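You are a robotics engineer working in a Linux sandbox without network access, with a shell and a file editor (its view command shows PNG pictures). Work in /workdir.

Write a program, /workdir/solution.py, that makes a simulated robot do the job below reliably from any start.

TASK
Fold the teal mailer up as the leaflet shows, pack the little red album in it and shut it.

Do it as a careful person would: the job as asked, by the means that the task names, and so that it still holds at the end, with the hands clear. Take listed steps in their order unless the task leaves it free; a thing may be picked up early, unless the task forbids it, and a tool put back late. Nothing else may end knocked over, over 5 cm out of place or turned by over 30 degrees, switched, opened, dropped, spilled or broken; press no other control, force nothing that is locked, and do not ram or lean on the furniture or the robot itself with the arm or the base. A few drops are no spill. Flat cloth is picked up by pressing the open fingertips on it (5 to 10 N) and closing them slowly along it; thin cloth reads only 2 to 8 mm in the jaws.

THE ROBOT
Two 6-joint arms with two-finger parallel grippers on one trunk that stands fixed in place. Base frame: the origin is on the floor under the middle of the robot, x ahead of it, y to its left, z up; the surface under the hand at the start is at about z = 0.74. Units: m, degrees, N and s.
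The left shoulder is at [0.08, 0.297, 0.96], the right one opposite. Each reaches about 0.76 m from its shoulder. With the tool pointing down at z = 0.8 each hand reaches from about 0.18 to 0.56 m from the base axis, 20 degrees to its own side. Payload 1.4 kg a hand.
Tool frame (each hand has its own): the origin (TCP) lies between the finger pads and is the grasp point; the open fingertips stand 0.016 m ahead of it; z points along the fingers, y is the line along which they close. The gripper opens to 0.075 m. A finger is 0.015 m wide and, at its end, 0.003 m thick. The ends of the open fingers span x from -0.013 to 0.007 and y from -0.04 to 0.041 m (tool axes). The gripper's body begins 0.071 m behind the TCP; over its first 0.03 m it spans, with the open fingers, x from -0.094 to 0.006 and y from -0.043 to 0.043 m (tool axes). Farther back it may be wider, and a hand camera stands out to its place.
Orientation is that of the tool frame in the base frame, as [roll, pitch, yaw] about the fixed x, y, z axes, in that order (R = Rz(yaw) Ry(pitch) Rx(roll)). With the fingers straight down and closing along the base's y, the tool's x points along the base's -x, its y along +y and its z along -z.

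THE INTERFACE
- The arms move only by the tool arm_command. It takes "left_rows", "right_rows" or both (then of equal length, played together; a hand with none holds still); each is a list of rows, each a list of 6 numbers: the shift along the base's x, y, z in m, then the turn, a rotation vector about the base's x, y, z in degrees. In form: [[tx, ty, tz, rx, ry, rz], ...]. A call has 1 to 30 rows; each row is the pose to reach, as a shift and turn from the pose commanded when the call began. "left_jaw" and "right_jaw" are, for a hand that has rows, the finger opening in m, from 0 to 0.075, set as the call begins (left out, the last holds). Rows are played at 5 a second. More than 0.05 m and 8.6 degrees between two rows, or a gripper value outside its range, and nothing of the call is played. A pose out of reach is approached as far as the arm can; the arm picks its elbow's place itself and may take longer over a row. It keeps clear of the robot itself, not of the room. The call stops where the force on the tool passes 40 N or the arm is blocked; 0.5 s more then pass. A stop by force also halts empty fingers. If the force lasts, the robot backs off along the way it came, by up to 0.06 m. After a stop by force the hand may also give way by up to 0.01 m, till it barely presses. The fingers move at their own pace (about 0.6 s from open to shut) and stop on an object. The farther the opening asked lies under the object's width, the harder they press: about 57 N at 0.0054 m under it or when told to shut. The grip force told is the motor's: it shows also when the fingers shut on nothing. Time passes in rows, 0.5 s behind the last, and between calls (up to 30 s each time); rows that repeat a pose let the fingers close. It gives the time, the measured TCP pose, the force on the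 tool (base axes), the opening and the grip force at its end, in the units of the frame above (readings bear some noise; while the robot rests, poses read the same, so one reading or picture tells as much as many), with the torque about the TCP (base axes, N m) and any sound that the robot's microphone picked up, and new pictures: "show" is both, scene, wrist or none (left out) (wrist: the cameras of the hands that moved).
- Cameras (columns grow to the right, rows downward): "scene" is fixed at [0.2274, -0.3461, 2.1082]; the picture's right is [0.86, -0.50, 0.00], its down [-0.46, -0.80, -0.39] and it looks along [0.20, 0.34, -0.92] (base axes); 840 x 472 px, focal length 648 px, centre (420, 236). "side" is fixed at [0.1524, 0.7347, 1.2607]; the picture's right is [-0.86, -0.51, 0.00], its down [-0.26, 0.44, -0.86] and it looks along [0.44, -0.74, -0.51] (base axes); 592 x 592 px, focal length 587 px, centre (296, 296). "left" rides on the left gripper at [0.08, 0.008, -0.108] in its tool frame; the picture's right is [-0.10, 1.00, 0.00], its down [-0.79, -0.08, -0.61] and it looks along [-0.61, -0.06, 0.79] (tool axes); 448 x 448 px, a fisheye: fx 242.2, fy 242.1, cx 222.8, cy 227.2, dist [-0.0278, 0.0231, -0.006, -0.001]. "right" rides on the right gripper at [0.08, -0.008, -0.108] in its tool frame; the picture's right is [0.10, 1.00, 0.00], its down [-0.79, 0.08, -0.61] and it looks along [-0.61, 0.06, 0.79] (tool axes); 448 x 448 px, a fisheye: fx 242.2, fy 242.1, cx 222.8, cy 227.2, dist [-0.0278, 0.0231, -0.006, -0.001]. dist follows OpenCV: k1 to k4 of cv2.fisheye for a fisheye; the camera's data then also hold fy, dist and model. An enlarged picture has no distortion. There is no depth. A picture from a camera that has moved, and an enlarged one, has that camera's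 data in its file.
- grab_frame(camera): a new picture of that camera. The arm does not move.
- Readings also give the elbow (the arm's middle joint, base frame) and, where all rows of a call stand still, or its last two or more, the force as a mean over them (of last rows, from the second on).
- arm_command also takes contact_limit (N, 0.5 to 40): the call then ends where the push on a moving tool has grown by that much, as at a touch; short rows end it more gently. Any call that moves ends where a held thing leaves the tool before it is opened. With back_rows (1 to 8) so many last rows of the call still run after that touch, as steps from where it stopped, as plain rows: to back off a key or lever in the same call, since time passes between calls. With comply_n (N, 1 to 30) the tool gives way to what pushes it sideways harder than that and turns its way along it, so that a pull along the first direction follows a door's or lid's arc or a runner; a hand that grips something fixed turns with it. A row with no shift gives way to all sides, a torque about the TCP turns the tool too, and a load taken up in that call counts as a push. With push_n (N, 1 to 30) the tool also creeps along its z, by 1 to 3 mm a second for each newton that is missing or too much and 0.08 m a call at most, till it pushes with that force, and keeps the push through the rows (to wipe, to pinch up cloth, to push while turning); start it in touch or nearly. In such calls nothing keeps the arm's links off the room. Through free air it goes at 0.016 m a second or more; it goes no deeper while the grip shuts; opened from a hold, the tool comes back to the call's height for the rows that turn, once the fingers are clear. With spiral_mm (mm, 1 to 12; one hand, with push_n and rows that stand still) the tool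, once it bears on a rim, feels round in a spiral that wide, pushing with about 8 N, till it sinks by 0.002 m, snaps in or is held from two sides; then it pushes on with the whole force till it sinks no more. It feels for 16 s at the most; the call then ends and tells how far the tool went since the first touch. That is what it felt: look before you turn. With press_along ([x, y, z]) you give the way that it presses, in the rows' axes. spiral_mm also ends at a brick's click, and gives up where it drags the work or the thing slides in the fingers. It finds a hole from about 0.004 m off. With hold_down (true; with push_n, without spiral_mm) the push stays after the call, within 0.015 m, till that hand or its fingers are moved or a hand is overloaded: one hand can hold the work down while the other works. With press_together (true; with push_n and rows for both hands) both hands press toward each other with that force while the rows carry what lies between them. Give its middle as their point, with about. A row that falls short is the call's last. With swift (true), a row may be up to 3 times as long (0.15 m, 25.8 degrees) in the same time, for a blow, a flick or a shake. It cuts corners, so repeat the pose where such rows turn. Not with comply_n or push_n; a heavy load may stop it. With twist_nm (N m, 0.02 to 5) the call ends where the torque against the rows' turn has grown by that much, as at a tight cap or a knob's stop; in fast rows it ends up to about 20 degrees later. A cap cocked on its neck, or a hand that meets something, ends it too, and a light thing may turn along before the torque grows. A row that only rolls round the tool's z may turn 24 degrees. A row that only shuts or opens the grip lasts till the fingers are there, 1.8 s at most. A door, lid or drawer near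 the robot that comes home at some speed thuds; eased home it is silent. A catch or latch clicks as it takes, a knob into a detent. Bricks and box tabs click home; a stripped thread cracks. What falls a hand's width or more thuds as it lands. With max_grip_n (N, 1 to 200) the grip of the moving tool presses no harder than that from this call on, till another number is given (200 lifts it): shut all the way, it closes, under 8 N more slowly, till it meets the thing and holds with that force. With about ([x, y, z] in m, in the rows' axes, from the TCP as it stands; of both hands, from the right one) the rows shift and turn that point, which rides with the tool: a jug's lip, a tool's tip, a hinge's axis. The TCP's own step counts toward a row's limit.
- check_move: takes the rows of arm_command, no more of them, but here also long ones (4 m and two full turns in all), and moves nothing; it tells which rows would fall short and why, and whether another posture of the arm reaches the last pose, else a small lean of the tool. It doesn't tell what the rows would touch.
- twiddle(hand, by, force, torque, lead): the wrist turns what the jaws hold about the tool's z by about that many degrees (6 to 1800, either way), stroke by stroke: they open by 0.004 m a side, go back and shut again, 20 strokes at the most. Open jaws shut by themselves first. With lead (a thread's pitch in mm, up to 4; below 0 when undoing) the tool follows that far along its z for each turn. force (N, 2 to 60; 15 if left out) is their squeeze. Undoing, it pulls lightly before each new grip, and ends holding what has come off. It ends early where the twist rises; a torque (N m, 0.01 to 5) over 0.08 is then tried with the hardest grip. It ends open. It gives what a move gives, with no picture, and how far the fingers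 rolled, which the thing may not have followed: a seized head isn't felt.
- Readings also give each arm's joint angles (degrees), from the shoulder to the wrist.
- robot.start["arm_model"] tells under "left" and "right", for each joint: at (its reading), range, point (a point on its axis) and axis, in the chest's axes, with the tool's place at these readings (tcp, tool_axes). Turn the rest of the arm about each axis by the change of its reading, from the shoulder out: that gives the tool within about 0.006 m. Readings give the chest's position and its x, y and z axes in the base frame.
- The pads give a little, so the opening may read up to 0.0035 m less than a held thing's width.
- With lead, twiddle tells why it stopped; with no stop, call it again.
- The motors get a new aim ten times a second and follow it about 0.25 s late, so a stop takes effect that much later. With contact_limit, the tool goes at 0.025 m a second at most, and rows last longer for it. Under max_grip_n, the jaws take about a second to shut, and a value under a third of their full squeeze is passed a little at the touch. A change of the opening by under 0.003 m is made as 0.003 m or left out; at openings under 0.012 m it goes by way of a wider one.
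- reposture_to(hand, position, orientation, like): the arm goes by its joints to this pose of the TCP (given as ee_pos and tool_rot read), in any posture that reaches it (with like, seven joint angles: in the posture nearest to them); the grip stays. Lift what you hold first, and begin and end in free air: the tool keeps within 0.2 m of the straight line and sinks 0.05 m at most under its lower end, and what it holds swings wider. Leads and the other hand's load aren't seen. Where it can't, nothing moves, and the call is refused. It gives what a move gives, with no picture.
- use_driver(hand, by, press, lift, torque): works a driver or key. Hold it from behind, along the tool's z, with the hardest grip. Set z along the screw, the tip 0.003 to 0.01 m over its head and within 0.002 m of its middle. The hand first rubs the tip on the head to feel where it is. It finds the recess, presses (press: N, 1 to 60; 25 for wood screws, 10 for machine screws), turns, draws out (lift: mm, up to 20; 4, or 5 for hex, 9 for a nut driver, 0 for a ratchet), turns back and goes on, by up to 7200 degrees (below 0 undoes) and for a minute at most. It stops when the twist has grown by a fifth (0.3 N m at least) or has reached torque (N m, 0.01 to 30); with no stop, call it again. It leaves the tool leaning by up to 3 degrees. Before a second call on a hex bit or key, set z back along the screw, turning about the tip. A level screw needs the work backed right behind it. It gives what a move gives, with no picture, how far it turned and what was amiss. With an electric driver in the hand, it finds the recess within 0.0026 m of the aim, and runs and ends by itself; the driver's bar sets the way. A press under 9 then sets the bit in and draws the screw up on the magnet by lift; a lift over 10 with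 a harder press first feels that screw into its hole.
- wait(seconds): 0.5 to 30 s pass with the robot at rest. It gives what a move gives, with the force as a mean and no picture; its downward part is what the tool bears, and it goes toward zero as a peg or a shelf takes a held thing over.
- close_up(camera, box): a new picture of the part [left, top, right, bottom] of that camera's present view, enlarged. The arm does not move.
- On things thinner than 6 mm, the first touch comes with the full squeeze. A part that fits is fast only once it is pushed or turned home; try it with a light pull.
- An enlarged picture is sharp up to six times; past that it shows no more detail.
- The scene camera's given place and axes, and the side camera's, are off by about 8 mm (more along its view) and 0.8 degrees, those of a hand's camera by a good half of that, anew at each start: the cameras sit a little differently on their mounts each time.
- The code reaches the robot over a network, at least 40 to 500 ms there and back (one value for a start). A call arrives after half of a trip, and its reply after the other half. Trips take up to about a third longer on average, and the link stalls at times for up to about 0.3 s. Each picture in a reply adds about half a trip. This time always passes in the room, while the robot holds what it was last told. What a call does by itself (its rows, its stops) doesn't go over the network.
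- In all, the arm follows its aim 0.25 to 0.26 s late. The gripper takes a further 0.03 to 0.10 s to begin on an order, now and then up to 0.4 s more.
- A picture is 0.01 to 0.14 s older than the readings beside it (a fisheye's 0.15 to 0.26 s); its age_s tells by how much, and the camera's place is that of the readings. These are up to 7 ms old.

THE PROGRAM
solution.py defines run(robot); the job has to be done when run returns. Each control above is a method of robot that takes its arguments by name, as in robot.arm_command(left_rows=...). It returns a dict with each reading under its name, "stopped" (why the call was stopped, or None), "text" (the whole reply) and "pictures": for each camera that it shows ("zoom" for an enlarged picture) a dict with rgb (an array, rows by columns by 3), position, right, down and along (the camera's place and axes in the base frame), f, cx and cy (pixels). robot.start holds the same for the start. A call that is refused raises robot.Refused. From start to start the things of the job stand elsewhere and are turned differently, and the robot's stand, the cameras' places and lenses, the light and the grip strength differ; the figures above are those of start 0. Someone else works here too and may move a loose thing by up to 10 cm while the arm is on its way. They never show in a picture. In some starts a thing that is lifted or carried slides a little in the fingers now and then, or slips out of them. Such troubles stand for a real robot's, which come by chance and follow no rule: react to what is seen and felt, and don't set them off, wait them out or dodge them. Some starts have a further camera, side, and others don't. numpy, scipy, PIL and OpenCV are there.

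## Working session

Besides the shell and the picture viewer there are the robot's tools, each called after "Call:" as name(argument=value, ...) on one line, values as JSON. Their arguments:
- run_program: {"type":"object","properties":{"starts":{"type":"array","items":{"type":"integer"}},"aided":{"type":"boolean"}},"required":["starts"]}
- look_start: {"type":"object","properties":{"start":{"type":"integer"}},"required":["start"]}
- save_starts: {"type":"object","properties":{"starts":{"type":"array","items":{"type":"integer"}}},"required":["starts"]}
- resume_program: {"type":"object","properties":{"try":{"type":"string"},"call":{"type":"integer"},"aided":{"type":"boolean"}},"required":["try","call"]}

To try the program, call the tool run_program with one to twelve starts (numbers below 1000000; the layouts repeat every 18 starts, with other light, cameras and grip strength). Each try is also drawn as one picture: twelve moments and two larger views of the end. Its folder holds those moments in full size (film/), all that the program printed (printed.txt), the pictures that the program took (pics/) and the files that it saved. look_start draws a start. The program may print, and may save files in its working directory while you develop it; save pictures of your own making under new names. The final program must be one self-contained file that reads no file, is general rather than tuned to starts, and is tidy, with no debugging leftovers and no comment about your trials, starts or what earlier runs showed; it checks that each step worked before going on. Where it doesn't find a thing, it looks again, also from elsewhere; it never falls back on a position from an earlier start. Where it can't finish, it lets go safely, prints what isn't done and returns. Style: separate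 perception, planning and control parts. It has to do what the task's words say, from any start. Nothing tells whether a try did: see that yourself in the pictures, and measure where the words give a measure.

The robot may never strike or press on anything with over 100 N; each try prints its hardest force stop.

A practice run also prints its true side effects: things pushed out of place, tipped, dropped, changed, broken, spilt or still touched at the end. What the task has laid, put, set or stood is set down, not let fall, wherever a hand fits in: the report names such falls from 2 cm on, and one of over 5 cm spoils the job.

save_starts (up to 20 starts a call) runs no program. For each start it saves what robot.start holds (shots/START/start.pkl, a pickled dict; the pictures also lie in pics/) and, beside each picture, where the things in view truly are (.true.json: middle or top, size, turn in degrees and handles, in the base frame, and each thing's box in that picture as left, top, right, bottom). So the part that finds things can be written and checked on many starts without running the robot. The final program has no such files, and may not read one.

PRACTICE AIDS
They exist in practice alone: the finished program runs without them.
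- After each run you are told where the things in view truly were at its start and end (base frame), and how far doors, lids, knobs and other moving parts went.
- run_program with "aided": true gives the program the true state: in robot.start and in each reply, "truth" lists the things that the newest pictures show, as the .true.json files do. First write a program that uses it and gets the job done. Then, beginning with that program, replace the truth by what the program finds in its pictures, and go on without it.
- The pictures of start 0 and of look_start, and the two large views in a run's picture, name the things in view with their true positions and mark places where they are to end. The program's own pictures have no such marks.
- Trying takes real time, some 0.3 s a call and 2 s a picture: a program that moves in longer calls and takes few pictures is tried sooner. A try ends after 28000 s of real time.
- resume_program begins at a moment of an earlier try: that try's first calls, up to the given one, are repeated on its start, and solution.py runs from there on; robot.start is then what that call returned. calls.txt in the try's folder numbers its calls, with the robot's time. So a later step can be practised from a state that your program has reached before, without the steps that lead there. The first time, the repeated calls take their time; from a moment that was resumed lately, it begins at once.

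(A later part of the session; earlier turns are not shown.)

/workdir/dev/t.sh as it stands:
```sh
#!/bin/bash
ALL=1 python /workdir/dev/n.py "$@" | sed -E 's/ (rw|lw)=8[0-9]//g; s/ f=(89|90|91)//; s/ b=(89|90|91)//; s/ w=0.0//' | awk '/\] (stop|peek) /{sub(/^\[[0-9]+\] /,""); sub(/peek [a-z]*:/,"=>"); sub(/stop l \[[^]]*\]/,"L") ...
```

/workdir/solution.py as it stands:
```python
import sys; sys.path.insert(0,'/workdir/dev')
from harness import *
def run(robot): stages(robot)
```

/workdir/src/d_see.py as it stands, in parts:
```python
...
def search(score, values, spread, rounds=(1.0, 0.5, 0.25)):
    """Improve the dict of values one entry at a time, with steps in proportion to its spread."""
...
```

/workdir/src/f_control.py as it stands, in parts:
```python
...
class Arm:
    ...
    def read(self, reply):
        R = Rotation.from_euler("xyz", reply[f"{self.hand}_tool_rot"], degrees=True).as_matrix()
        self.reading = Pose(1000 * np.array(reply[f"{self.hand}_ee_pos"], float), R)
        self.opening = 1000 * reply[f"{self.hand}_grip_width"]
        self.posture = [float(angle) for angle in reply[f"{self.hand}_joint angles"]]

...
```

```bash
cd /workdir; S=1,4,7 W=200 bash dev/t.sh 101 lower_lid | cut -c1-230 | head -120
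```

```text
## start1
[513] [409 1] -59 n512 b3 |(+3) lt=85(+5) l=52 li=94(-4) t=-4(-6)
[515] wedge r [1 -101 59] e=[0 0 -2] F=[1 -5 3] w=20.2 | L e=[1 -2 -1] F=[1 5 0] | => lt=85 l=88 li=94
! 517 ['right hand out of reach, approached as far as the arm can: row 1 (row 1: the arm would meet the other arm; short by 0.005 m and 1.0 degrees)']
[518] wedge r [1 -107 58] e=[0 0 0] F=[1 -1 0] w=20.0 | L e=[-1 -6 -2] F=[1 4 -1] | => lt=85 l=88 li=94
[520] wedge r [2 -90 79] e=[1 4 -4] F=[1 -7 2] w=20.0 | L e=[-1 2 -4] F=[0 9 0] | => tilt=7 lt=85 l=88 li=94
[522] wedge r [0 -82 93] e=[0 3 -8] F=[-1 -9 1] w=20.0 | L e=[-1 5 -4] F=[0 8 -1] | => tilt=12 lt=85 l=88 li=94
! 524 ['stopped in row 5 (right hand): the arm was blocked; the commanded pose is now the measured one']
[524] wedge r [3 -88 77] e=[0 0 0] F=[0 0 0] w=20.0 | L e=[0 0 0] F=[0 0 0] | => lt=85 l=84 li=94
[530] [411 0] -58 n576 b1 | dxy=[1 2] lt=85(+5) l=75 li=94(-4) t=-4
SETBACK bend_tuck the tuck flap's crease did not give
[540] [407 -1] -57 n369 b4 | lt=85(+5) li=94(-4)(+5)
=== recover 540
[549] [407 -1] -56 n448 b1 | lt=85(+5) l=74 li=94(-4)
[551] wedge r [1 -100 57] e=[1 1 -3] F=[1 -4 3] w=20.0 | L e=[-2 1 -3] F=[1 6 -1] | => lt=85 l=89 li=94
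! 553 ['stopped in row 3 (left hand): the arm was blocked (hand on something outside); the commanded pose is now the measured one']
[553] wedge r [1 -103 52] e=[0 0 0] F=[0 0 1] w=20.0 | L e=[0 0 0] F=[0 1 0] | => lt=85 l=89 li=94 t=7
[555] wedge r [2 -85 87] e=[1 9 2] F=[0 -7 1] w=20.0 | L e=[-2 4 -4] F=[-1 7 -2] | => tilt=10 lt=85 l=88 li=94
[557] wedge r [1 -78 99] e=[1 7 -2] F=[-1 -9 1] w=20.0 | L e=[-2 5 -5] F=[1 8 -3] | => tilt=15 lt=85 l=88 li=94
[559] wedge r [2 -81 88] e=[2 -10 3] F=[0 -8 3] w=20.0 | L e=[-2 5 -5] F=[-1 8 -1] | => tilt=11 lt=85 l=89 li=94 t=6
[565] [413 -1] -56 n582 b1 | dxy=[0 2] lt=85(+5) l=74 li=94(-4)
SETBACK bend_tuck the tuck flap's crease did not give
[575] [409 -1] -55 n361 b4 | lt=85(+5) li=94(-4)(+5)
=== recover 575
[581] [409 -2] -55 n479 b1 | lt=85(+5) l=74 li=94(-4)
[583] wedge r [-1 -100 60] e=[-1 1 -2] F=[0 -5 2] w=20.0 | L e=[-2 -1 -4] F=[1 5 0] | => lt=85 l=88 li=94
! 585 ['left hand out of reach, approached as far as the arm can: row 1 (row 1: the arm would meet the other arm; short by 0.004 m and 1.0 degrees)']
[586] wedge r [1 -93 52] e=[1 7 -6] F=[0 -5 3] w=20.2 | L e=[0 0 0] F=[-1 2 1] | => lt=85 l=89 li=94 t=10
[588] wedge r [0 -86 86] e=[0 7 1] F=[1 -8 0] w=20.0 | L e=[-3 3 -5] F=[0 8 -3] | => tilt=10 lt=85 l=89 li=94
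[590] wedge r [-1 -80 101] e=[-2 4 -1] F=[-1 -10 2] w=20.0 | L e=[-4 3 -6] F=[0 8 -4] | => tilt=15 lt=85 l=89 li=94
! 592 ['stopped in row 5 (right hand): the arm was blocked (hand on something outside); the commanded pose is now the measured one']
[592] wedge r [1 -88 86] e=[0 0 0] F=[0 0 1] w=20.0 | L e=[0 0 0] F=[0 1 0] | => lt=85 l=80 li=94
[598] [411 -4] -54 n575 b2 | lt=85(+5) l=73 li=94(-4)
SETBACK bend_tuck the tuck flap's crease did not give
[608] [408 -6] -53 n366 b4 | lt=85(+5) li=94(-4)(+5)
=== recover 608
[617] [408 -5] -53 n475 b1 | lt=85(+5) l=73 li=94(-4)
[619] wedge r [1 -99 56] e=[1 2 -5] F=[0 -3 1] w=20.0 | L e=[-1 1 -2] F=[1 4 -1] | => lt=85 l=89 li=94
! 621 ['stopped in row 3 (left hand): the arm was blocked (hand on something outside); the commanded pose is now the measured one']
[621] wedge r [2 -102 52] e=[0 0 0] F=[-1 0 1] w=20.0 | L e=[0 0 0] F=[0 0 0] | => lt=85 l=89 li=94 t=8
[623] wedge r [2 -86 83] e=[2 7 -2] F=[0 -9 0] w=20.0 | L e=[-2 5 -3] F=[0 8 -2] | => tilt=9 lt=85 l=89 li=94
[625] wedge r [1 -79 98] e=[1 6 -3] F=[0 -8 1] w=20.0 | L e=[-2 6 -4] F=[0 8 -3] | => tilt=15 lt=85 l=88 li=94
[627] wedge r [2 -82 86] e=[2 -11 1] F=[1 -8 3] w=20.0 | L e=[-2 6 -4] F=[-1 9 -1] | => tilt=11 lt=85 l=89 li=94 t=5
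[633] [411 -4] -52 n586 b2 | lt=85(+5) l=75 li=94(-4)
SETBACK bend_tuck the tuck flap's crease did not give
GAVE UP the tuck flap's crease did not give at call 633
## start4
[507] [409 2] -59 n514 b3 | l=53 t=-6
[509] wedge r [-1 -101 59] e=[-2 0 -1] F=[1 -4 3] w=20.2 | L e=[0 -2 1] F=[0 5 0] | => l=88
[511] wedge r [0 -86 32] e=[0 9 -5] F=[0 -5 0] w=20.2 | L e=[-1 -3 0] F=[1 7 1] | => f=92 l=87 t=44
[513] wedge r [-1 -79 83] e=[-2 15 -1] F=[1 -6 -2] w=20.2 | L e=[-1 -3 0] F=[1 8 1] | => l=75 t=36
[515] wedge r [-2 -74 97] e=[-2 11 -4] F=[-1 -7 0] w=20.2 | L e=[-1 -1 0] F=[1 8 0] | => tilt=4 l=73 t=38
[517] wedge r [-1 -48 93] e=[-1 24 5] F=[-1 -3 1] w=20.2 | L e=[-2 -3 0] F=[0 8 0] | => tilt=2 l=60 t=93
[523] [410 3] -58 n573 b1 | dxy=[2 2] l=60 t=47
=== bend_tuck 523
[529] [410 2] -58 n516 b1 | dxy=[3 1] l=60 t=47
want [60. 47.]
[533] astride r [-1 -82 90] e=[-1 0 0] F=[1 -4 0] w=75.0 | L e=[1 -1 1] F=[2 2 -1] | => l=60 t=50
want [57 72]
[535] astride r [-1 -68 79] e=[-2 3 1] F=[0 -3 2] w=75.0 | L e=[1 -2 0] F=[3 5 -1] | => tilt=3 l=60 t=74
want [56 100]
[537] astride r [-1 -48 69] e=[-2 3 2] F=[-1 -3 2] w=75.0 | L e=[1 -1 0] F=[2 4 -2] | => tilt=4 l=59 t=100
want [58 118]
[539] astride r [-1 -35 63] e=[-1 2 2] F=[-1 -2 1] w=60.3 | L e=[0 -1 0] F=[0 3 -2] | => tilt=4 l=58 t=113
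want [59 130]
[541] astride r [0 -19 66] e=[-1 7 7] F=[0 3 0] w=45.1 | L e=[0 0 0] F=[1 2 -1] | => l=50 t=130
! 543 ['stopped in row 3 (right hand): the held thing left the tool; the commanded pose is now the measured one']
want [59 146]
[543] astride r [-1 -7 74] e=[0 0 0] F=[0 2 1] w=31.1 | L e=[0 0 0] F=[0 0 -1] | => l=46 t=145
want [59 125]
[545] astride r [0 -32 58] e=[0 -1 -1] F=[2 -2 0] w=70.0 | L e=[0 2 -1] F=[-2 -2 1] | => l=45 t=77
[551] [412 3] -58 n580 b2 | dxy=[2 1] l=40(+3) t=60
SETBACK overfold_tuck the tuck flap did not stay folded
[561] [412 3] -59 n497 b2 | dxy=[2 1](+3) t=60
=== recover 561
[570] [402 -5] -59 n442 b1 | dxy=[3 0](-4) l=60 t=60
[577] [402 -6] -59 n549 b1 | dxy=[3 0](-4) l=60 t=60
want [59. 60.]
[580] astride r [-1 -73 81] e=[-1 4 -1] F=[1 -4 -1] w=75.0 | L e=[-2 -1 -4] F=[1 3 -1] | => l=56 t=71
want [57 72]
[582] astride r [0 -59 80] e=[-1 10 1] F=[0 2 0] w=75.0 | L e=[-2 -3 -4] F=[1 4 0] | => l=52 t=91
want [56 100]
[584] astride r [-1 -39 72] e=[-1 11 5] F=[1 -2 1] w=75.0 | L e=[-3 -4 -5] F=[2 4 -1] | => l=52 t=118
want [58 118]
[586] astride r [-1 -27 65] e=[-1 9 4] F=[-1 -1 2] w=60.2 | L e=[-3 -5 -5] F=[0 3 -2] | => l=51 t=130
want [59 130]
[588] astride r [0 -22 63] e=[-1 6 3] F=[-1 2 0] w=43.8 | L e=[-3 -4 -5] F=[2 1 -1] | => l=51 t=132
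want [59 146]
[590] astride r [0 -9 70] e=[-1 4 5] F=[-1 1 1] w=30.9 | L e=[-3 -4 -5] F=[1 0 -1] | => l=48 t=148
want [59 125]
[592] astride r [0 -34 56] e=[-1 -2 -4] F=[-1 -3 0] w=70.0 | L e=[-3 -2 -6] F=[1 1 -1] | => l=48 t=90
[598] [400 -9] -59 z2 p-2 n619 b2 | dxy=[3 0] tilt=4 l=43(+3) t=65
=== overfold_tuck 598
! 599 ['right hand out of reach, approached as far as the arm can: row 16 (row 16: the arm would meet the other arm; short by 0.01 m and 2.0 degrees)']
[600] travel right cost 4.4
! 601 ['right hand out of reach, approached as far as the arm can: row 17 (row 17: the arm would meet the other arm; short by 0.023 m and 2.0 degrees)']
[602] travel right cost 9.6
! 603 ['right hand out of reach, approached as far as the arm can: row 22 (row 22: the arm would meet the other arm; short by 0.02 m and 2.0 degrees)']
SETBACK enter_tuck the right hand found no way
[614] [367 -7] -58 n505 b3 | dxy=[3 0] lt=95(-5) li=84(+6) lw=49(+29) rw=50(+38) t=67 rt=95(-5) ri=84(+6)
=== recover 614
[623] [329 -36] -57 n387 b2 | dxy=[2 0] lt=95(-5) li=84(+6) lw=48(+30) l=29 rw=48(+39) t=67 rt=95(-5) ri=84(+6)
[632] [302 -59] -55 n451 b1 | dxy=[3 -1] lt=95(-5) li=84(+6) lw=48(+30) l=30 rw=48(+40) t=67 rt=95(-5) ri=84(+6)
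SETBACK overfold_tuck the mailer was moved
[642] [302 -60] -55 z-2 n391 b2 | dxy=[2 -1] lt=95(-5)(-3) lw=48 l=30(+3) rw=48(+40) t=67 rt=95(-5) ri=84(+6)
=== recover 642
! 645 ['heard: thud, thud']
[649] [262 -62] -81 n10 b87 | dxy=[-16 61] dyaw=-161 tilt=97
[653] [100 -75] -26 n0 b100 | dxy=[-185 49] dyaw=-106 tilt=96
SETBACK overfold_tuck the mailer was not seen
GAVE UP the mailer was not seen at call 653
## start7
[535] [412 0] -59 n499 b3 | dxy=[-1 -2] lt=83(+7) li=96(-6) l=51
[537] wedge r [0 -101 57] e=[0 1 -3] F=[1 -4 3] w=20.1 | L e=[0 -2 -1] F=[0 4 -1] | => lt=83 li=96 l=88
! 539 ['stopped in row 3 (left hand): the arm was blocked (hand on something outside); the commanded pose is now the measured one']
[539] wedge r [1 -104 54] e=[0 0 0] F=[1 0 1] w=20.1 | L e=[0 0 0] F=[-1 1 0] | => lt=83 li=96 l=88 t=5
[541] wedge r [1 -87 85] e=[1 8 1] F=[1 -8 0] w=20.1 | L e=[-1 3 -3] F=[-1 6 2] | => tilt=9 lt=83 li=96 l=88
[543] wedge r [-1 -77 100] e=[-1 8 -1] F=[0 -8 3] w=20.1 | L e=[-1 6 -5] F=[-2 7 3] | => tilt=14 lt=83 li=96 l=88
[545] wedge r [1 -80 87] e=[0 -8 1] F=[0 -8 4] w=20.1 | L e=[-1 6 -5] F=[-2 7 3] | => tilt=11 lt=83 li=96 l=90
```

```bash
cd /workdir; cat src/b_mailer.py; ls runs/101_start1 | grep -v "^look\|^state" | head -30; ls runs/101_start1/film
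```

```text
from a_math import *

CARD = 3.0


def arc(cx, cy, radius, start, end, n=6):
    return [(cx + radius * cos(a), cy + radius * sin(a)) for a in np.linspace(start, end, n)]


def blank():
    """Panels of the flat blank: parent, a point of the crease, the way out from it, outline."""
    panels = {
        "base": (None, None, None, [(-93.2, -59), (93.2, -59), (93.2, 59), (-93.2, 59)]),
        "front": ("base", (0, -59), -EY, [(-90, -59), (-90, -111.3), *arc(0, -111.3, 10, 180, 0), (90, -111.3), (90, -59)]),
        "back": ("base", (0, 59), EY, [(-90, 59), (90, 59), (90, 112.3), (-90, 112.3)]),
        "lid": ("back", (0, 112.3), EY, [(-82, 112.3), (82, 112.3), (82, 226.7), (-82, 226.7)]),
        "tuck": ("lid", (0, 226.7), EY, [(-77.5, 226.7), (77.5, 226.7), *arc(57.5, 253, 20, 0, 90), *arc(-57.5, 253, 20, 90, 180)]),
    }
    ear = [(89.9, 61.5), (141, 61.5), (145, 65), (145, 93), (120, 108), (89.9, 109.5)]
    inner = [(153.1, 56), (204.5, 53)]
    halves = {
        "front ear": ("front", 89.9, [(x, -y) for x, y in ear]),
        "back ear": ("back", 89.9, ear),
        "wing": ("lid", 82, [(82, 115), (95, 119.5), (110, 135), (126, 165), (126, 204), (82, 219)]),
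        "outer": ("base", 93.2, [(93.2, -59.5), (146.4, -59.5), (146.4, 59.5), (93.2, 59.5)]),
        "top": ("outer", 146.4, [(146.4, -56.3), (153.1, -56.3), (153.1, 56.3), (146.4, 56.3)]),
        "inner": ("top", 153.1, inner + [(x, -y) for x, y in inner[::-1]]),
    }
    for side, k in (("left", -1), ("right", 1)):
        for name, (parent, crease, outline) in halves.items():
            parent = parent if parent in panels else f"{side} {parent}"
            panels[f"{side} {name}"] = (parent, (k * crease, 0), k * EX, [(k * x, y) for x, y in outline])
    return panels


PANELS = blank()
HINGES = list(PANELS)[1:]
POSE = ["x", "y", "z", "yaw", "pitch", "roll"]


def paint_blank():
    """Panel number of each square millimetre of the flat blank, -1 beside it."""
    image = np.full((500, 500), -1, "i2")
    for i, (*_, outline) in enumerate(PANELS.values()):
        cv2.fillPoly(image, [np.round((np.array(outline) + BLANK_ORIGIN) * 8).astype("i4")], i, shift=3)
    return image


BLANK_ORIGIN = vec(250, 170)
BLANK = paint_blank()


def panel_at(points):
    cell = np.clip(np.nan_to_num(points[..., :2]) + BLANK_ORIGIN + 0.5, 0, 499).astype(int)
    return BLANK[cell[..., 1], cell[..., 0]]


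class Rim:
    """Points along all outlines in the flat blank."""

    def __init__(self, step=4.0):
        rows = []
        for i, (*_, outline) in enumerate(PANELS.values()):
            corners = np.array(outline, float)
            if cv2.contourArea(corners.astype("f4"), True) < 0:
                corners = corners[::-1]
            for a, b in zip(corners, np.roll(corners, -1, 0)):
                n, d = int(np.ceil(norm(b - a) / step)), unit(b - a)
                rows += [(*(a + (b - a) * t / n), CARD / 2, d[1], -d[0], 0, i, t) for t in range(n)]
        rows = np.array(rows)
        self.point, self.normal, self.panel = rows[:, :3], rows[:, 3:6], rows[:, 6].astype(int)
        self.corner = rows[:, 7] == 0
        beyond = panel_at(self.point + 1.5 * self.normal)
        parent = np.array([-9] + [list(PANELS).index(PANELS[name][0]) for name in HINGES])
        self.cut = (beyond < 0) | ((parent[beyond] != self.panel) & (parent[self.panel] != beyond))


RIM = Rim()


class Mailer(dict):
    """Pose and crease angles. Own frame: origin under the base's middle, x to the right, y to the back."""

    def but(self, changes=(), **more):
        return Mailer({**self, **dict(changes), **more})

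    def toward(self, other, share):
        return Mailer({name: value + (other[name] - value) * share for name, value in self.items()})

    def level(self):
        return self.but(z=TABLE, pitch=0, roll=0)

    def tipped(self, pivot, **angles):
        """With another pitch or roll, turned about a point of the base."""
        box = self.but(angles)
        return box.but(zip("xyz", self.origin + (self.axes - box.axes) @ pivot))

    @property
    def origin(self):
        return vec(self["x"], self["y"], self["z"])

    @property
    def axes(self):
        return turn(EZ * self["yaw"]) @ turn([self["pitch"], self["roll"], 0])

    def own(self, point):
        return (point - self.origin) @ self.axes

    def spot(self, panel, x, y, z=CARD / 2):
        """Where a point of the flat blank is now, in the mailer's own frame."""
        R, t = self.frames()[panel]
        return self.own(R @ vec(x, y, z) + t)

    def frames(self):
        """Rotation and shift that carry each panel from the flat blank into the base frame."""
        frames = {"base": (self.axes, self.origin)}
        for name in HINGES:
            parent, point, out, _ = PANELS[name]
            (Rp, tp), pivot, R = frames[parent], vec(*point, CARD / 2), turn(cross(out, EZ) * self[name])
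            frames[name] = (Rp @ R, tp + Rp @ (pivot - R @ pivot))
        return frames

    def stacked(self):
        R, t = zip(*self.frames().values())
        return np.array(R), np.array(t)

    def cloud(self):
        grid = np.mgrid[-210:210:6, -115:275:6, 1.5:2].reshape(3, -1).T
        grid = grid[panel_at(grid) >= 0]
        points, panel = np.vstack([grid, RIM.point]), np.r_[panel_at(grid), RIM.panel]
        R, t = self.stacked()
        return np.einsum("nij,nj->ni", R[panel], points) + t[panel]


def flat_mailer(x, y, yaw):
    return Mailer(dict.fromkeys(POSE + HINGES, 0.0), x=x, y=y, z=TABLE, yaw=yaw)


ALBUM_SIZE = vec(56, 90, 22)
Album = namedtuple("Album", "centre yaw")


def album_corners(album):
    """The four upper corners, then the four lower ones."""
    signs = np.array([(x, y, z) for z in (1, -1) for x, y in ((1, 1), (-1, 1), (-1, -1), (1, -1))])
    return (signs * ALBUM_SIZE / 2) @ turn(EZ * album.yaw).T + album.centre
album_0067.pkl
album_0071.pkl
album_0077.pkl
album_0081.pkl
album_0087.pkl
album_0103.pkl
album_0410.pkl
album_0416.pkl
album_0422.pkl
album_0426.pkl
album_0445.pkl
calls.txt
film
film.png
notes.txt
pics
printed.txt
sightings.pkl
solution.py
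00_0s.png
01_45s.png
02_72s.png
03_121s.png
04_181s.png
05_227s.png
06_331s.png
07_425s.png
08_584s.png
09_806s.png
10_899s.png
11_1017s.png
```

```bash
cd /workdir; for d in $(ls runs | sed -n '40,200p'); do s=$(grep -h "^===" runs/$d/notes.txt 2>/dev/null | awk '{print $2}' | tail -3 | tr '\n' ' '); echo "$d: $s"; done | awk -F: '{k=substr($1,1,3); if(k!=p) printf "%s:%s|", k,$2; p=k}' | fold -w 220; echo; ls /tmp/src* /workdir/dev
```

```text
041: |042: flap straddle squeeze |043: flap straddle squeeze |044: |045: |046: |047: swapped right |048: straddle clicked seated |049: packed |050: packed |051: wings tuck tuck |052: rim tuck tuck |053: carried swung win
gs |054: wedge tuck |055: tuck wedge tuck |056: |057: clamped swung |058: wedge left tuck |059: twisted tuck |060: tuck straddled swung |061: paddles wings |062: lid |063: tuck tuck |064: tuck tuck |065: lid |066: lid |0
67: |068: lid |069: tuck tuck |070: tuck |071: tuck tuck tuck |072: |073: tuck tuck shut |074: tuck tuck shut |075: tuck tuck shut |076: tuck tuck shut |077: tuck tuck shut |078: tuck tuck shut |079: tuck tuck |080: tuck
 tuck shut |081: |082: calibrate lay_out |083: fold_back_wall fold_left_ears flap |084: fold_back_wall fold_left_ears flap |085: |086: fold_right_ears raise_right_wall roll_right_wall |087: fold_right_ears raise_right_wa
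ll roll_right_wall |088: set_mailer_aside |089: pick_album |090: fold_wings lower_lid bend_tuck |091: bend_tuck squeezed enter_tuck |092: squeezed enter_tuck |093: squeezed overfold_tuck |094: |095: overfold_tuck enter_t
uck press_lid |096: enter_tuck press_lid |097: place_album fold_wings lower_lid |098: |099: |100: |101: recover recover recover |
/tmp/src_097:
__pycache__
a_math.py
b_mailer.py
c_arm.py
d_see.py
e_plan.py
f_control.py
g_job.py
h_fold.py
i_shut.py

/workdir/dev:
__pycache__
dry.py
ed.py
f.py
harness.py
mont.py
n.py
n.sh
old
probe2.py
probe_fit.py
show.sh
t.sh
t1.py
t2.py
t3.py
```

View /workdir/runs/101_start7/film.png

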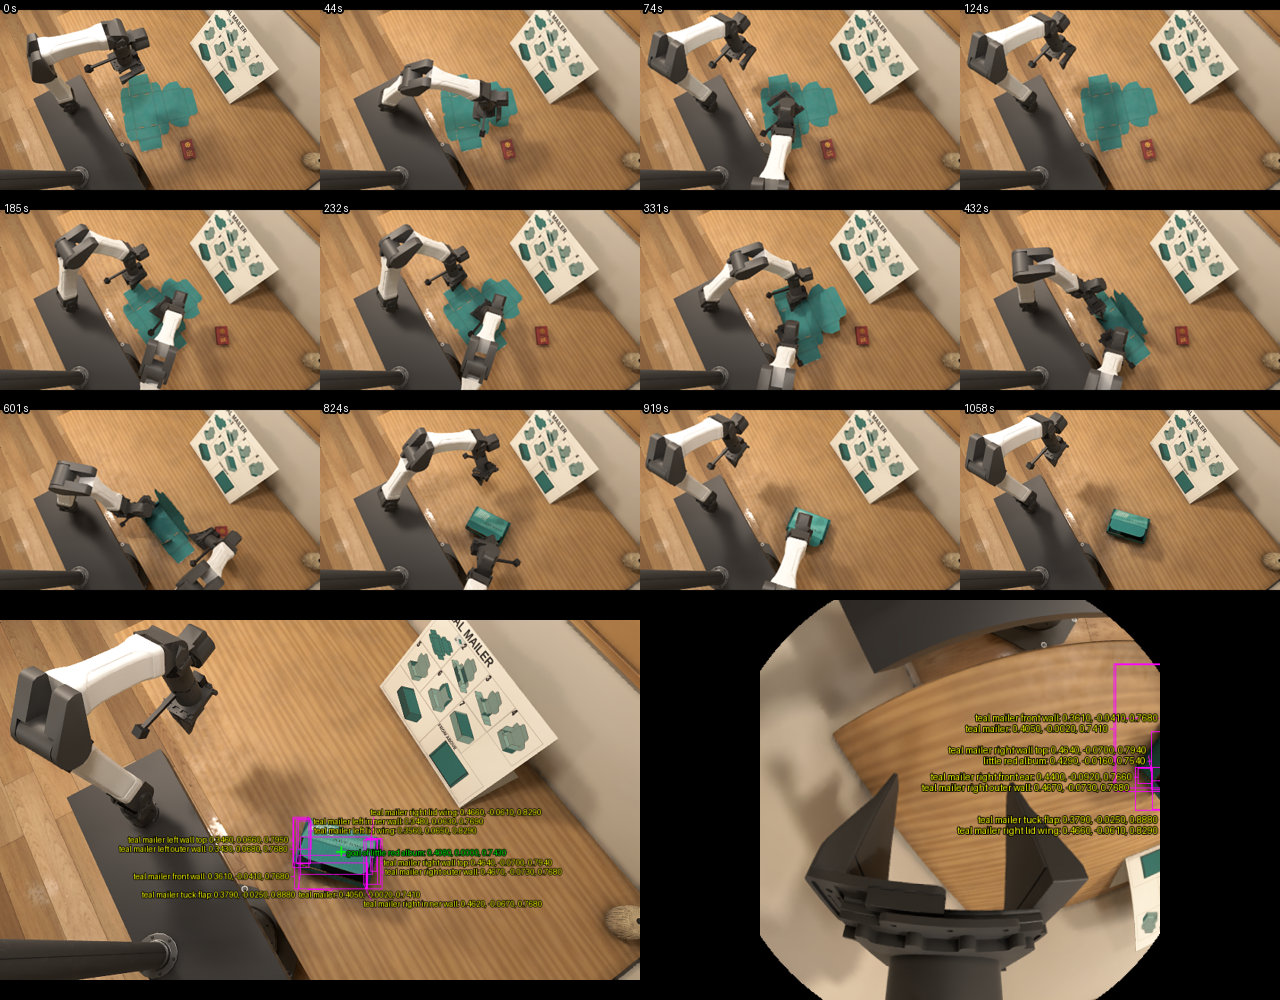

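```bash
cd /workdir; ls dev/old | tr '\n' ' '; echo; for r in 051 055 058 059 060 061; do echo "#### $r"; cat runs/${r}_*/solution.py | head -48 | cut -c1-210 | grep -v "^import\|^from\|^$" | head -34; done | cut -c1-190 | head -150
```

```text
box.py cal1.py cal2.py cal3.py dry.py geom.py kin.py lag.py lib.py ops.py plan.py rect.py rect2.py rect3.py rect4.py survey.py t.py 
#### 051
def run(robot):
    b=Bot(robot,('050_start14',230)); b.mailer()
    b.shape=dict(bw=90,fw=89,lbe=90,lfe=90,low=90,lwt=90,liw=90,rfe=90,rbe=90,row=90,rwt=90,riw=90)
    twist(b); b.shape.update(llw=48,rlw=48); wings_in(b)
    l=52 if hasattr(robot,'dry') else ang(b,'lid'); b.shape.update(llw=90,rlw=90,l=l); backstop(b); tuck_in(b,l)
#### 055
def run(robot):
    b=Bot(robot,('053_start14',244))
    b.shape=dict(bw=90,fw=89,lbe=90,lfe=90,low=90,lwt=90,liw=90,rfe=90,rbe=90,row=90,rwt=90,riw=90,llw=90,rlw=90,l=35)
    shut(b,35)
#### 058
def run(robot):
    b=Bot(robot,('053_start14',238))
    b.shape=dict(bw=90,fw=89,lbe=90,lfe=90,low=90,lwt=90,liw=90,rfe=90,rbe=90,row=90,rwt=90,riw=90)
    b.mem['biasleft']=0
    twist1(b); l=clamp(b); twist2(b,l,38); shut(b,38)
#### 059
def run(robot):
    b=Bot(robot,('053_start14',238))
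    b.shape=dict(bw=90,fw=89,lbe=90,lfe=90,low=90,lwt=90,liw=90,rfe=90,rbe=90,row=90,rwt=90,riw=90)
    b.mem['biasleft']=0
    twist1(b); fold_tuck(b); straddle(b)
#### 060
def run(robot):
    b=Bot(robot,('053_start14',238))
    b.shape=dict(bw=90,fw=89,lbe=90,lfe=90,low=90,lwt=90,liw=90,rfe=90,rbe=90,row=90,rwt=90,riw=90)
    b.mem['biasleft']=0
    twist1(b); fold_tuck(b); straddle(b)
#### 061
def run(robot):
    b=Bot(robot,('060_start14',260))
    for h in HANDS: b.resync(h)
    paddles(b)
```

```bash
cd /workdir; python - <<'E'
import re
s=open('dev/old/ops.py').read()
for n in ('twist1','fold_tuck','straddle','paddles'):
    m=re.search(r'^def %s\(.*?(?=^def |\Z)'%n,s,re.S|re.M)
    print(m.group(0)[:1700] if m else n+' none')
E
for r in 059 060 061; do echo "## $r"; cat runs/${r}_*/notes.txt | cut -c1-200 | tail -22; done | cut -c1-180
```

```text
def twist1(b,l=4):
    ws=((20,0),(40,1),(60,2),(80,3),(94,l)); look=lambda:b.look((0,20,110),150)
    b.go(**carry(b,(0.43,0.02),-90,lambda t:{h:wing_pinch(b,h,*ws[round(t*5)-1]) for h in HANDS},5),turn=7,hold=15)
    b.go(**{h:[wing_pinch(b,h,w,l,F=(0,0,-2)) for w in (75,55)] for h in HANDS},turn=8,hold=0)
    b.go(**{h:wing_pinch(b,h,55,l) for h in HANDS},jaw={h:0.036 for h in HANDS},hold=3)
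    b.go(**{h:wing_pinch(b,h,55,l,back=60) for h in HANDS},step=0.015); look(); b.mailer(); b.mark('twisted')

def fold_tuck(b,l=4):
    h='right'; look=lambda:b.look((0,40,110),150)
    if not DRY(b): l=ang(b,'lid')
    b.shape.update(l=l,llw=53,rlw=53); G=lambda z,F=0:side_grip(b,'left',90,-25,z,-2,F,back=35)
    b.go(right=jway(b,h,tuck_pinch(b,0,l,back=45),(30,0,30)),left=jway(b,'left',G(75),(-20,-30,0)),jaw=dict(right=0.04,left=0.04),turn=8,hold=0)
    b.go(right=tuck_pinch(b,0,l),left=G(30),step=0.012); b.go(jaw=dict(left=0,right=0),hold=4); b.do('left',G(30,6)); b.say('tuck',h); b.say('wall','left')
    b.do(h,[tuck_pinch(b,t,a) for t,a in ((20,0),(40,-4),(60,-10),(80,-20),(100,-31),(115,-42))],turn=7,hold=15); b.say('tuck',h); look()
    b.do(h,[tuck_pinch(b,t,a) for t,a in ((95,-25),(75,-8),(65,5))],turn=7,hold=0); b.go(jaw=dict(right=0.04),hold=3); b.do(h,tuck_pinch(b,65,5,back=50),step=0.015); look()
    b.do('left',G(30),jaw=0.04,hold=3); b.do('left',G(75),step=0.015); look(); b.mailer(); b.mark('tuck folded')

straddle none
def paddles(b,l=0,end=62):
    look=lambda:b.look((0,30,100),150); both=lambda f:{h:f(h) for h in HANDS}
    b.shape.update(l=l,llw=53,rlw=53,tf=56)
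    b.go(**both(lambda h:jway(b,h,paddle(b,h,l,135,24,up=10),(SIDE[h]*40,-15,20))+[paddle(b,h,l,125,24)]),jaw=both(lambda h:0),turn=8); b.settle(*HANDS); look()
    b.go(**both(lambda h:[paddle(b,h,l,100,24),paddle(b,h,l,88,27,F=2),paddle(b,h,l,78,28,F=3.3)]),step=0.008); [b.say('squeezed',h) for h in HANDS]; look(); b.mark('paddles')
    b.go(**both(lambda h:[paddle(b,h,a,78,28,F=3.3,down=2) for a in (8,16,24,32)]),step=0.008); look()
    b.go(**both(lambda h:[paddle(b,h,a,80,28,F=3,down=1.5) for a in np.linspace(32,end,4)[1:]]),step=0.008,hold=12); [b.say('swung',h) for h in HANDS]; look()
    b.go(**both(lambda h:[paddle(b,h,end-8,82,28,F=2),paddle(b,h,end-15,92,28),paddle(b,h,end-15,130,28,up=15)]),step=0.01); look(); b.mailer(); b.mark('wings in')

## 059
       bw=90 fw=89 liw=88 llw=27 low=90 lwt=91 l=3 rbe=90 riw=93 rlw=46 row=90 rwt=86 [-11.  -9.   2.] -14 0
=== twisted at call 244
[247] tuck r [ 22.7  50.8 186.3] e=[ 3. -1. -3.] F=[ 0. -0.  3.] w=2.1 
       bw=90 fw=89 liw=88 llw=26 low=90 lwt=91 l=4 rbe=90 riw=93 rlw=46 row=90 rwt=86 tf=69 [ 3. -3.  2.] -1 0
       bw=90 fw=89 liw=88 llw=31 low=90 lwt=91 l=3 rbe=90 riw=93 rlw=46 row=90 rwt=86 tf=63 [ -3. -10.   2.] -6 0
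       bw=91 fw=89 liw=88 llw=52 low=90 lwt=91 rbe=90 riw=93 rlw=46 row=90 rwt=86 tf=34 [-24. -24.   1.] -23 0
=== tuck folded at call 260
## 060
       bw=91 fw=89 liw=88 llw=55 low=90 lwt=91 rbe=90 riw=93 rlw=48 row=90 rwt=86 [-1.  1.  1.] -5 0
=== twisted at call 244
[248] tuck r [ 39.9  57.  190.4] e=[ 1. -0.  0.] F=[ 1. -1.  2.] w=2.3 
[248] wall l [-89.4 -19.7  33.8] e=[1. 5. 4.] F=[-0.  1.  7.] w=9.0 
[249] tuck r [ 34.1 112.1 149.1] e=[-5. -3.  3.] F=[ 4. -3.  3.] w=2.1 
       bw=86 fw=89 lbe=90 liw=88 llw=55 low=90 lwt=92 l=-26 rbe=90 riw=93 rlw=48 row=90 rwt=86 tf=106 [2. 4. 2.] 3 0
       bw=91 fw=90 liw=88 llw=55 low=90 lwt=92 rbe=90 riw=93 rlw=48 row=90 rwt=86 tf=58 [1. 5. 2.] 3 0
       bw=91 fw=89 liw=88 llw=55 low=90 lwt=91 rbe=90 riw=93 rlw=48 row=90 rwt=86 tf=56 [1. 5. 1.] 3 0
=== tuck folded at call 260
    settle ('l', array([ 3.9, 10.8,  9. ]), array([-0.1,  4.2, -8.4,  7.4, -2. ,  1.4]), array([-1, -1,  1, -1, -1, -1])) ('r', array([ 4.7,  0.5, -3.7]), array([-0.2,  0.2, -0.4, 
    settle ('l', array([ 2.7,  9. , 10.2]), array([-0. ,  2. , -5.1,  3.8, -1.5, -0.2]), array([-1, -1,  1, -1,  1, -1])) ('r', array([-1.6, -0.9,  1.7]), array([ 0.1,  0. , -0.3, 
    settled ('l', array([1.8, 9. , 8.6]), array([-0.1,  2. , -5.1,  3.7, -0.8, -0.2])) ('r', array([-1.6, -0.4, -0.8]), array([ 0.1, -0.1,  0.6, -1.2,  0.3,  0.5]))
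       bw=91 fw=89 lfe=90 liw=88 llw=55 low=90 lwt=91 rbe=90 riw=93 rlw=48 row=90 rwt=86 tf=56 [0. 0. 1.] 0 0
       bw=91 lfe=90 liw=88 llw=55 low=90 lwt=91 rbe=90 rfe=90 riw=93 rlw=47 row=90 rwt=86 tf=56 [16. -8.  1.] 7 0
=== straddled at call 268
       bw=92 fw=89 liw=88 llw=55 low=90 lwt=91 l=19 rbe=90 riw=93 rlw=35 row=90 rwt=86 tf=56 [ 19. -34.   1.] 4 0
=== swung at call 271
## 061
[261] resync l [-85.9 -11.4  84.7] e=[-0.  0.  0.] F=[ 0. -0. -0.] w=39.8 
[262] resync r [ 69.4 -16.3 192.5] e=[ 0.  0. -0.] F=[1. 0. 0.] w=40.0 
    settle ('l', array([-1.1, -2.3, -3.9]), array([0. , 0.2, 0.4, 0.2, 0.5, 0.2]), array([-1,  1,  1, -1, -1, -1])) ('r', array([ 3.9,  0.9, -5.3]), array([-0.2,  0.5, -0.4,  0.7, 
    settle ('l', array([-0.6,  1.6,  0.1]), array([ 0. ,  0.2, -0.5,  0.1,  0.2,  0.2]), array([-1, -1, -1, -1, -1, -1])) ('r', array([-1.5, -0.6, -0.6]), array([ 0.1,  0.1,  0.2, 
       bw=91 fw=89 lfe=90 liw=88 llw=55 low=90 lwt=91 rbe=90 riw=93 rlw=43 row=90 rwt=86 tf=56 [0. 0. 1.] 0 0
[267] squeezed l [-70.3  28.8 136.1] e=[ 8. -2.  1.] F=[-1.  4. -1.] w=0.0 
[267] squeezed r [ 68.   23.2 140.5] e=[-10.  -7.   5.] F=[0. 3. 0.] w=0.0 
       bw=91 fw=89 liw=88 llw=56 low=90 lwt=91 l=2 rbe=90 riw=93 rlw=48 row=90 rwt=86 tf=56 [  7. -42.   1.] -5 0
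=== paddles at call 269
       bw=91 fw=89 liw=88 llw=57 low=90 lwt=91 l=2 rbe=90 riw=93 rlw=48 row=90 rwt=86 tf=56 [ 20. -70.   1.] -14 0
[273] swung l [-74.2 -30.9  64.9] e=[ 6. -6. -3.] F=[-1. -1.  1.] w=0.0 
[273] swung r [ 75.1 -29.7  68.5] e=[-5. -5.  1.] F=[1. 1. 1.] w=0.0 
       bw=91 fw=89 lfe=90 liw=88 llw=55 low=90 lwt=91 l=2 rbe=90 riw=93 rlw=48 row=90 rwt=86 tf=56 [ 23. -85.   1.] -19 0
       bw=91 fw=89 lfe=90 liw=88 llw=55 low=90 lwt=91 l=2 rbe=90 riw=93 rlw=48 row=90 rwt=86 tf=56 [ 23. -85.   1.] -19 0
=== wings in at call 278
```

```bash
cd /workdir; for r in 091 092 093 094 095 096; do echo "#### $r"; W=200 bash dev/t.sh $r | sed -E 's/ (lt|li|rt|ri)=[0-9]+(\([+-][0-9]+\))?//g; s/astride //; s/\| L e=[^|]*\|/|/' | grep -v "wedge\|^want\|^##\|^$" | cut -c1-130 | tail -22; done; sed -n '/^def overfold_tuck/,/^def enter/p' /tmp/src_097/i_shut.py | tail -16
```

```text
#### 091
[500] [406 -1] -59 n502 | dxy=[2 0] t=-6 l=53
[516] [404 -3] -57 n495 | dxy=[2 2] t=47 l=60
=== bend_tuck 516
[524] [406 -4] -57 n459 | dxy=[4 0] t=47(+3) l=60
[526] r [1 -42 102] e=[1 -2 0] F=[0 0 1] w=65.5 | => t=47 l=60
[528] r [2 -35 94] e=[2 4 -5] F=[0 3 0] w=61.6 | => t=47 l=66
[530] r [4 -39 91] e=[3 -2 0] F=[-1 0 3] w=53.8 | => t=55 l=68
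[532] r [4 -40 90] e=[4 -7 1] F=[0 -1 1] w=48.1 | => t=61 l=69
[534] r [5 -43 86] e=[4 -13 -2] F=[0 -2 1] w=41.4 | => t=66 l=71
[536] r [6 -45 82] e=[5 -17 -5] F=[-1 -2 1] w=36.7 | => t=68 l=73
=== squeezed 537
[538] r [6 -48 69] e=[5 -18 -7] F=[0 -1 0] w=36.5 | => t=65 l=80
[540] r [6 -49 60] e=[6 -15 -7] F=[0 -4 5] w=36.5 | => t=66 l=85
=== enter_tuck 541
#### 092
[524] [405 -3] -57 n482 | dxy=[3 1] t=47 l=60(+3)
[526] r [2 -76 105] e=[2 -3 -1] F=[-1 -1 1] w=56.2 | => t=47 l=60
[528] r [0 -56 109] e=[0 7 5] F=[1 -2 0] w=56.2 | => t=47 l=60
[530] r [1 -59 91] e=[0 -1 2] F=[0 -4 2] w=56.3 | => t=49 l=70
[532] r [2 -54 87] e=[2 -2 1] F=[0 -6 2] w=56.3 | => t=48 l=73
[534] r [-4 -20 98] e=[-3 23 18] F=[0 -2 0] w=46.3 | => t=47 l=73
[536] r [-3 -19 91] e=[-2 20 15] F=[0 -1 1] w=36.4 | => t=47 l=73
=== squeezed 537
[538] r [1 -29 81] e=[2 14 12] F=[-1 2 -1] w=36.4 | => t=47 l=73
[540] r [1 -27 73] e=[1 18 15] F=[1 0 3] w=36.2 | => t=47 l=76
=== enter_tuck 541
#### 093
[523] [406 -4] -57 n473 | dxy=[4 0] t=47 l=60(+3)
[526] r [1 -84 91] e=[1 -3 -2] F=[0 -4 0] w=74.7 | => t=49 l=60
[528] r [1 -70 80] e=[1 0 0] F=[0 -3 1] w=74.9 | => t=76 l=58
[530] r [1 -46 74] e=[0 3 2] F=[0 -3 2] w=74.9 | => tilt=3 t=106 l=56
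[532] r [0 -28 74] e=[0 7 7] F=[-1 -3 2] w=62.1 | => tilt=3 t=126 l=53
[537] [407 -3] -57 n399 | dxy=[6 3] tilt=3 t=126(+3) l=53(-4)(+4)
[538] r [0 -20 72] e=[0 4 5] F=[-1 0 -1] w=46.3 | => tilt=4 t=128 l=50
[543] [405 -4] -57 z2 p-2 n393 | dxy=[3 0] tilt=4 t=128(+10) l=49(+4)
[544] r [0 -6 82] e=[0 9 14] F=[-1 0 0] w=33.7 | => t=138 l=35
[549] [405 -5] -57 n327 | dxy=[4 1] t=138(+6) l=35(+6)(+3)(+3)
=== squeezed 549
[555] [383 -21] -58 n577 | dxy=[4 0] t=75 l=32(+5)(+7)
=== overfold_tuck 555
#### 094
[523] [406 -4] -57 n469 | dxy=[4 0] t=47 l=60(+3)
[528] r [1 -85 90] e=[1 -4 -3] F=[0 -4 0] w=74.7 | => t=48 l=60
[530] r [1 -71 79] e=[1 -1 -1] F=[-1 -2 1] w=74.9 | => tilt=2 t=73 l=59
[532] r [1 -51 71] e=[1 -1 1] F=[0 -2 2] w=74.9 | => tilt=3 t=100 l=58
[534] r [2 -39 68] e=[1 -3 2] F=[0 -3 1] w=60.1 | => tilt=3 t=110 l=55
[536] r [1 -24 71] e=[1 1 5] F=[0 1 0] w=45.7 | => t=127 l=49
! 538 ['stopped in row 3 (right hand): the held thing left the tool; the commanded pose is now the measured one']
SETBACK overfold_tuck a move was stopped: stopped in row 3 (right hand): the held thing left the tool; the commanded pose is now t
#### 095
[533] r [1 -52 73] e=[1 -1 2] F=[0 -4 2] w=74.9 | => tilt=3 t=100 l=59
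[535] r [2 -38 69] e=[2 -2 3] F=[-1 -4 1] w=60.1 | => tilt=3 t=112 l=56
[537] r [2 -25 71] e=[2 0 5] F=[-1 3 0] w=45.0 | => t=128 l=51
! 539 ['stopped in row 3 (right hand): the held thing left the tool; the commanded pose is now the measured one']
[539] r [3 -14 76] e=[0 0 0] F=[0 1 0] w=31.0 | => t=146 l=48
[541] r [0 -20 70] e=[-1 7 5] F=[1 -3 2] w=48.4 | => tilt=2 t=120 l=48
[543] r [-2 -46 72] e=[-2 4 2] F=[0 0 -2] w=65.5 | => t=74 l=48
[545] r [-2 -62 77] e=[-2 1 0] F=[0 -1 0] w=74.5 | => t=74 l=48
[551] [406 -3] -59 n516 | dxy=[2 0] t=74 l=48(+4)
=== overfold_tuck 551
[556] [407 -3] -59 n532 | dxy=[2 0] t=74 l=48(+3)
[558] r [1 -59 110] e=[2 -3 -4] F=[0 0 1] w=45.5 | => t=74 l=48
[560] r [-1 -51 88] e=[0 3 2] F=[1 -2 2] w=45.5 | => t=99 l=52
[562] r [-2 -40 86] e=[-2 6 2] F=[0 -5 1] w=45.7 | => t=114 l=53
[564] r [-3 -34 85] e=[-2 10 5] F=[0 -2 3] w=34.7 | => t=125 l=54
[566] r [-3 -35 81] e=[-3 12 9] F=[0 -2 3] w=34.9 | => t=126 l=56
[568] r [-3 -36 73] e=[-2 15 12] F=[0 -3 5] w=35.1 | => t=128 l=61 | => t=89 l=64
[576] [403 -5] -59 n547 | dxy=[3 0] t=77 l=64(+3)
=== enter_tuck 576
[579] press r [0 -40 56] e=[0 -4 -1] F=[0 -1 12] | => b=92 t=47 l=86 f=92
[586] [404 -6] -59 n367 | dxy=[3 -1] t=60(+30) l=69(+19)(+3)
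=== press_lid 586
#### 096
[556] [407 -3] -58 n528 | dxy=[2 0] t=74 l=48(+3)
[559] flap r [-1 -40 90] e=[-1 3 1] F=[0 -4 2] w=45.7 | => t=114 l=50
[561] r [-3 -41 83] e=[-2 2 1] F=[0 -1 2] w=38.0 | => t=115 l=55
[563] r [-2 -43 78] e=[-3 3 3] F=[-1 -1 3] w=38.0 | => t=114 l=59
[565] r [0 -47 68] e=[-3 2 2] F=[-2 -2 5] w=38.0 | => t=112 l=66
[567] r [1 -48 64] e=[-1 3 2] F=[-1 -2 4] w=38.0 | => t=110 l=70
[569] r [1 -49 60] e=[-1 4 3] F=[0 -1 5] w=38.0 | => t=109 l=73
[571] r [0 -50 59] e=[-1 4 1] F=[0 2 0] w=38.0 | => t=108 l=74
[573] open r [-2 -72 63] e=[-2 0 -1] F=[1 -2 0] w=58.1 | => t=101 l=73
[579] [409 -2] -58 n465 | dxy=[4 1] t=101(+3) l=73(-3)(-3)(+3)(+3)
=== enter_tuck 579
[582] press r [0 -42 49] e=[0 -6 -8] F=[1 0 10] | => t=88 l=91
[589] [407 -4] -58 n631 | dxy=[2 0] t=88 l=91(-3)
=== press_lid 589
    hands.go("left", backstop(box), step=10)
    lid, tuck = box["lid"], box["tuck"]
    hands.go("right", on_edge(lid, tuck, 15, 75, off=10), step=10)
    hands.settle("right")
    for stage in ((lid, tuck, 15, 75, 1.5), (57, 72, 18, 75, 3.5), (55, 100, 24, 75, 4.3), (55, 118, 26, 60, 3.5), (55, 130, 30, 46, 1), (55, 146, 38, 31, 0),
                  (55, 128, 30, 48, 0.5), (55, 100, 24, 66, 1), (55, 82, 20, 75, 0)):
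        pose, opening = on_edge(*stage), stage[3]
        push_against_backstop(bench, [pose], {"right": opening})
        note('   want', np.round(stage[:2])); say('astride', 'right', pad(opening)); say('stop', 'left'); peek('astride')
    hands.go("right", [on_edge(55, 80, 20, 75, off=8), shifted(on_edge(55, 80, 20, 75, off=8), 30 * EZ)], step=12)
    bench.box = box.but(lid=52, tuck=77)
    bench.look(unless=[dict(lid=60, tuck=48)], x=8, y=8, yaw=6, lid=8, tuck=12)
    require(bench.box["tuck"] > 62, "the tuck flap did not stay folded")


def enter_tuck(bench):
```

```bash
cd /workdir; cat dev/probe2.py | cut -c1-220; cat runs/100_start3/notes.txt | cut -c1-170 | head -40; sed -n '548,557p' runs/101_start1/calls.txt | cut -c1-700; grep -h "blocked" runs/*/notes.txt | sed -E 's/^ +! [0-9]+ //' | cut -c1-110 | sort | uniq -c | sort -rn | head -20
```

```text
import sys,pickle,re,collections; sys.path.insert(0,'/workdir/src')
from i_shut import *
np.set_printoptions(precision=0,suppress=True,linewidth=200)
P=pickle.load(open('/workdir/runs/099_start3/probes.pkl','rb')); C={'trunk':[],'hand':[]}
for kind,s,e,Lp,o,lo,t in P:
    m=re.search(r"\(row (\d+): the arm would meet (?:the robot's body|the other arm); short by ([\d.]+) m",t)
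    if m and int(m[1])>1: C[kind].append((Pose(s.p+(e.p-s.p)*(int(m[1])-1)/29+unit(s.p-e.p)*min(10,1000*float(m[2])),e.R),Lp))
def sd(p):
    q=np.maximum(vec(-100,-390,850)-p,p-vec(135,390,895)); return np.linalg.norm(np.maximum(q,0),axis=-1)+np.minimum(q.max(-1),0)
if __name__=='__main__':
  for z in range(10,-240,-25):
    print(z,np.array([min(sd(c.p+c.R@vec(x,0,z)) for c,_ in C['trunk']) for x in range(-100,101,20)]))
  for c,_ in C['trunk'][:14]:
    H=hand_points(c,20); i=sd(H).argmin(); print(c.p,joints('right',c),H[i],(H[i]-c.p)@c.R,sd(H[i]).round())
press None [array([352. , 196.8, 757.6]), array([ 345.7, -331.7,  778.7])] [18.6, -0.2] []
stop stopped in row 11 (right hand): the force on the tool passed its limit at 44 N (the readings are from after the stop); the commanded pose is now the measured one [ar
wait None [array([352.3, 196.9, 758.7]), array([ 348. , -332. ,  753.9])] [2.9, 6.5] []
up None [array([346.2, 199. , 788.7]), array([ 344.9, -331.9,  758.8])] [-1.0, -1.4] []
press None [array([348.4, 201.6, 757.2]), array([ 342.5, -327.4,  780.4])] [28.5, -0.9] []
stop stopped in row 11 (right hand): the force on the tool passed its limit at 44 N (the readings are from after the stop); the commanded pose is now the measured one [ar
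wait None [array([348.5, 200.6, 758.8]), array([ 345.8, -329.1,  754.6])] [1.6, 6.2] []
up None [array([342. , 203.2, 790. ]), array([ 344.3, -328.9,  760.3])] [-0.7, -1.1] []
before None [array([350.7, 201.8, 859.5]), array([ 348.9, -330. ,  858.9])] [-1.6, -0.6] []
short None [array([356.4, 234.4, 863.7]), array([ 570.5, -335.9,  871.5])] [0.1, -1.3] ['right hand out of reach, approached as far as the arm can: row 7 (row 7: joint 4 
zero None [array([356.3, 234.6, 863.7]), array([ 584. , -336.7,  848.3])] [-0.4, -4.4] []
548 880.9 s grab_frame
549 881.2 s grab_frame
550 883.2 s arm_command
551 887.5 s arm_command
552 887.7 s close_up
553 889.0 s arm_command
554 889.2 s close_up
555 891.8 s arm_command
556 892.0 s close_up
557 893.8 s arm_command
      3 ['stopped in row 3 (left hand): the arm was blocked (hand on something outside); the commanded pose is now the
      1 ['the right forearm leant on something, up to 12 N', 'stopped in row 18 (right hand): the arm was blocked (for
      1 ['stopped in row 6 (right hand): the arm was blocked (hand on something outside); the commanded pose is now th
      1 ['stopped in row 5 (right hand): the arm was blocked; the commanded pose is now the measured one']
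      1 ['stopped in row 5 (right hand): the arm was blocked (hand on something outside); the commanded pose is now th
      1 ['stopped in row 2 (left hand): the arm was blocked (hand on something outside); the commanded pose is now the
      1 ['stopped in row 1 (left hand): the arm was blocked (hand on something outside); the commanded pose is now the
      1 ["stopped in row 1 (right hand): the arm was blocked (hand on the robot's body); the commanded pose is now the
      1 SETBACK place_album a move was stopped: stopped in row 18 (right hand): the arm was blocked (forearm on someth
      1 SETBACK bend_tuck a move was stopped: stopped in row 1 (left hand): the arm was blocked (hand on something out
```

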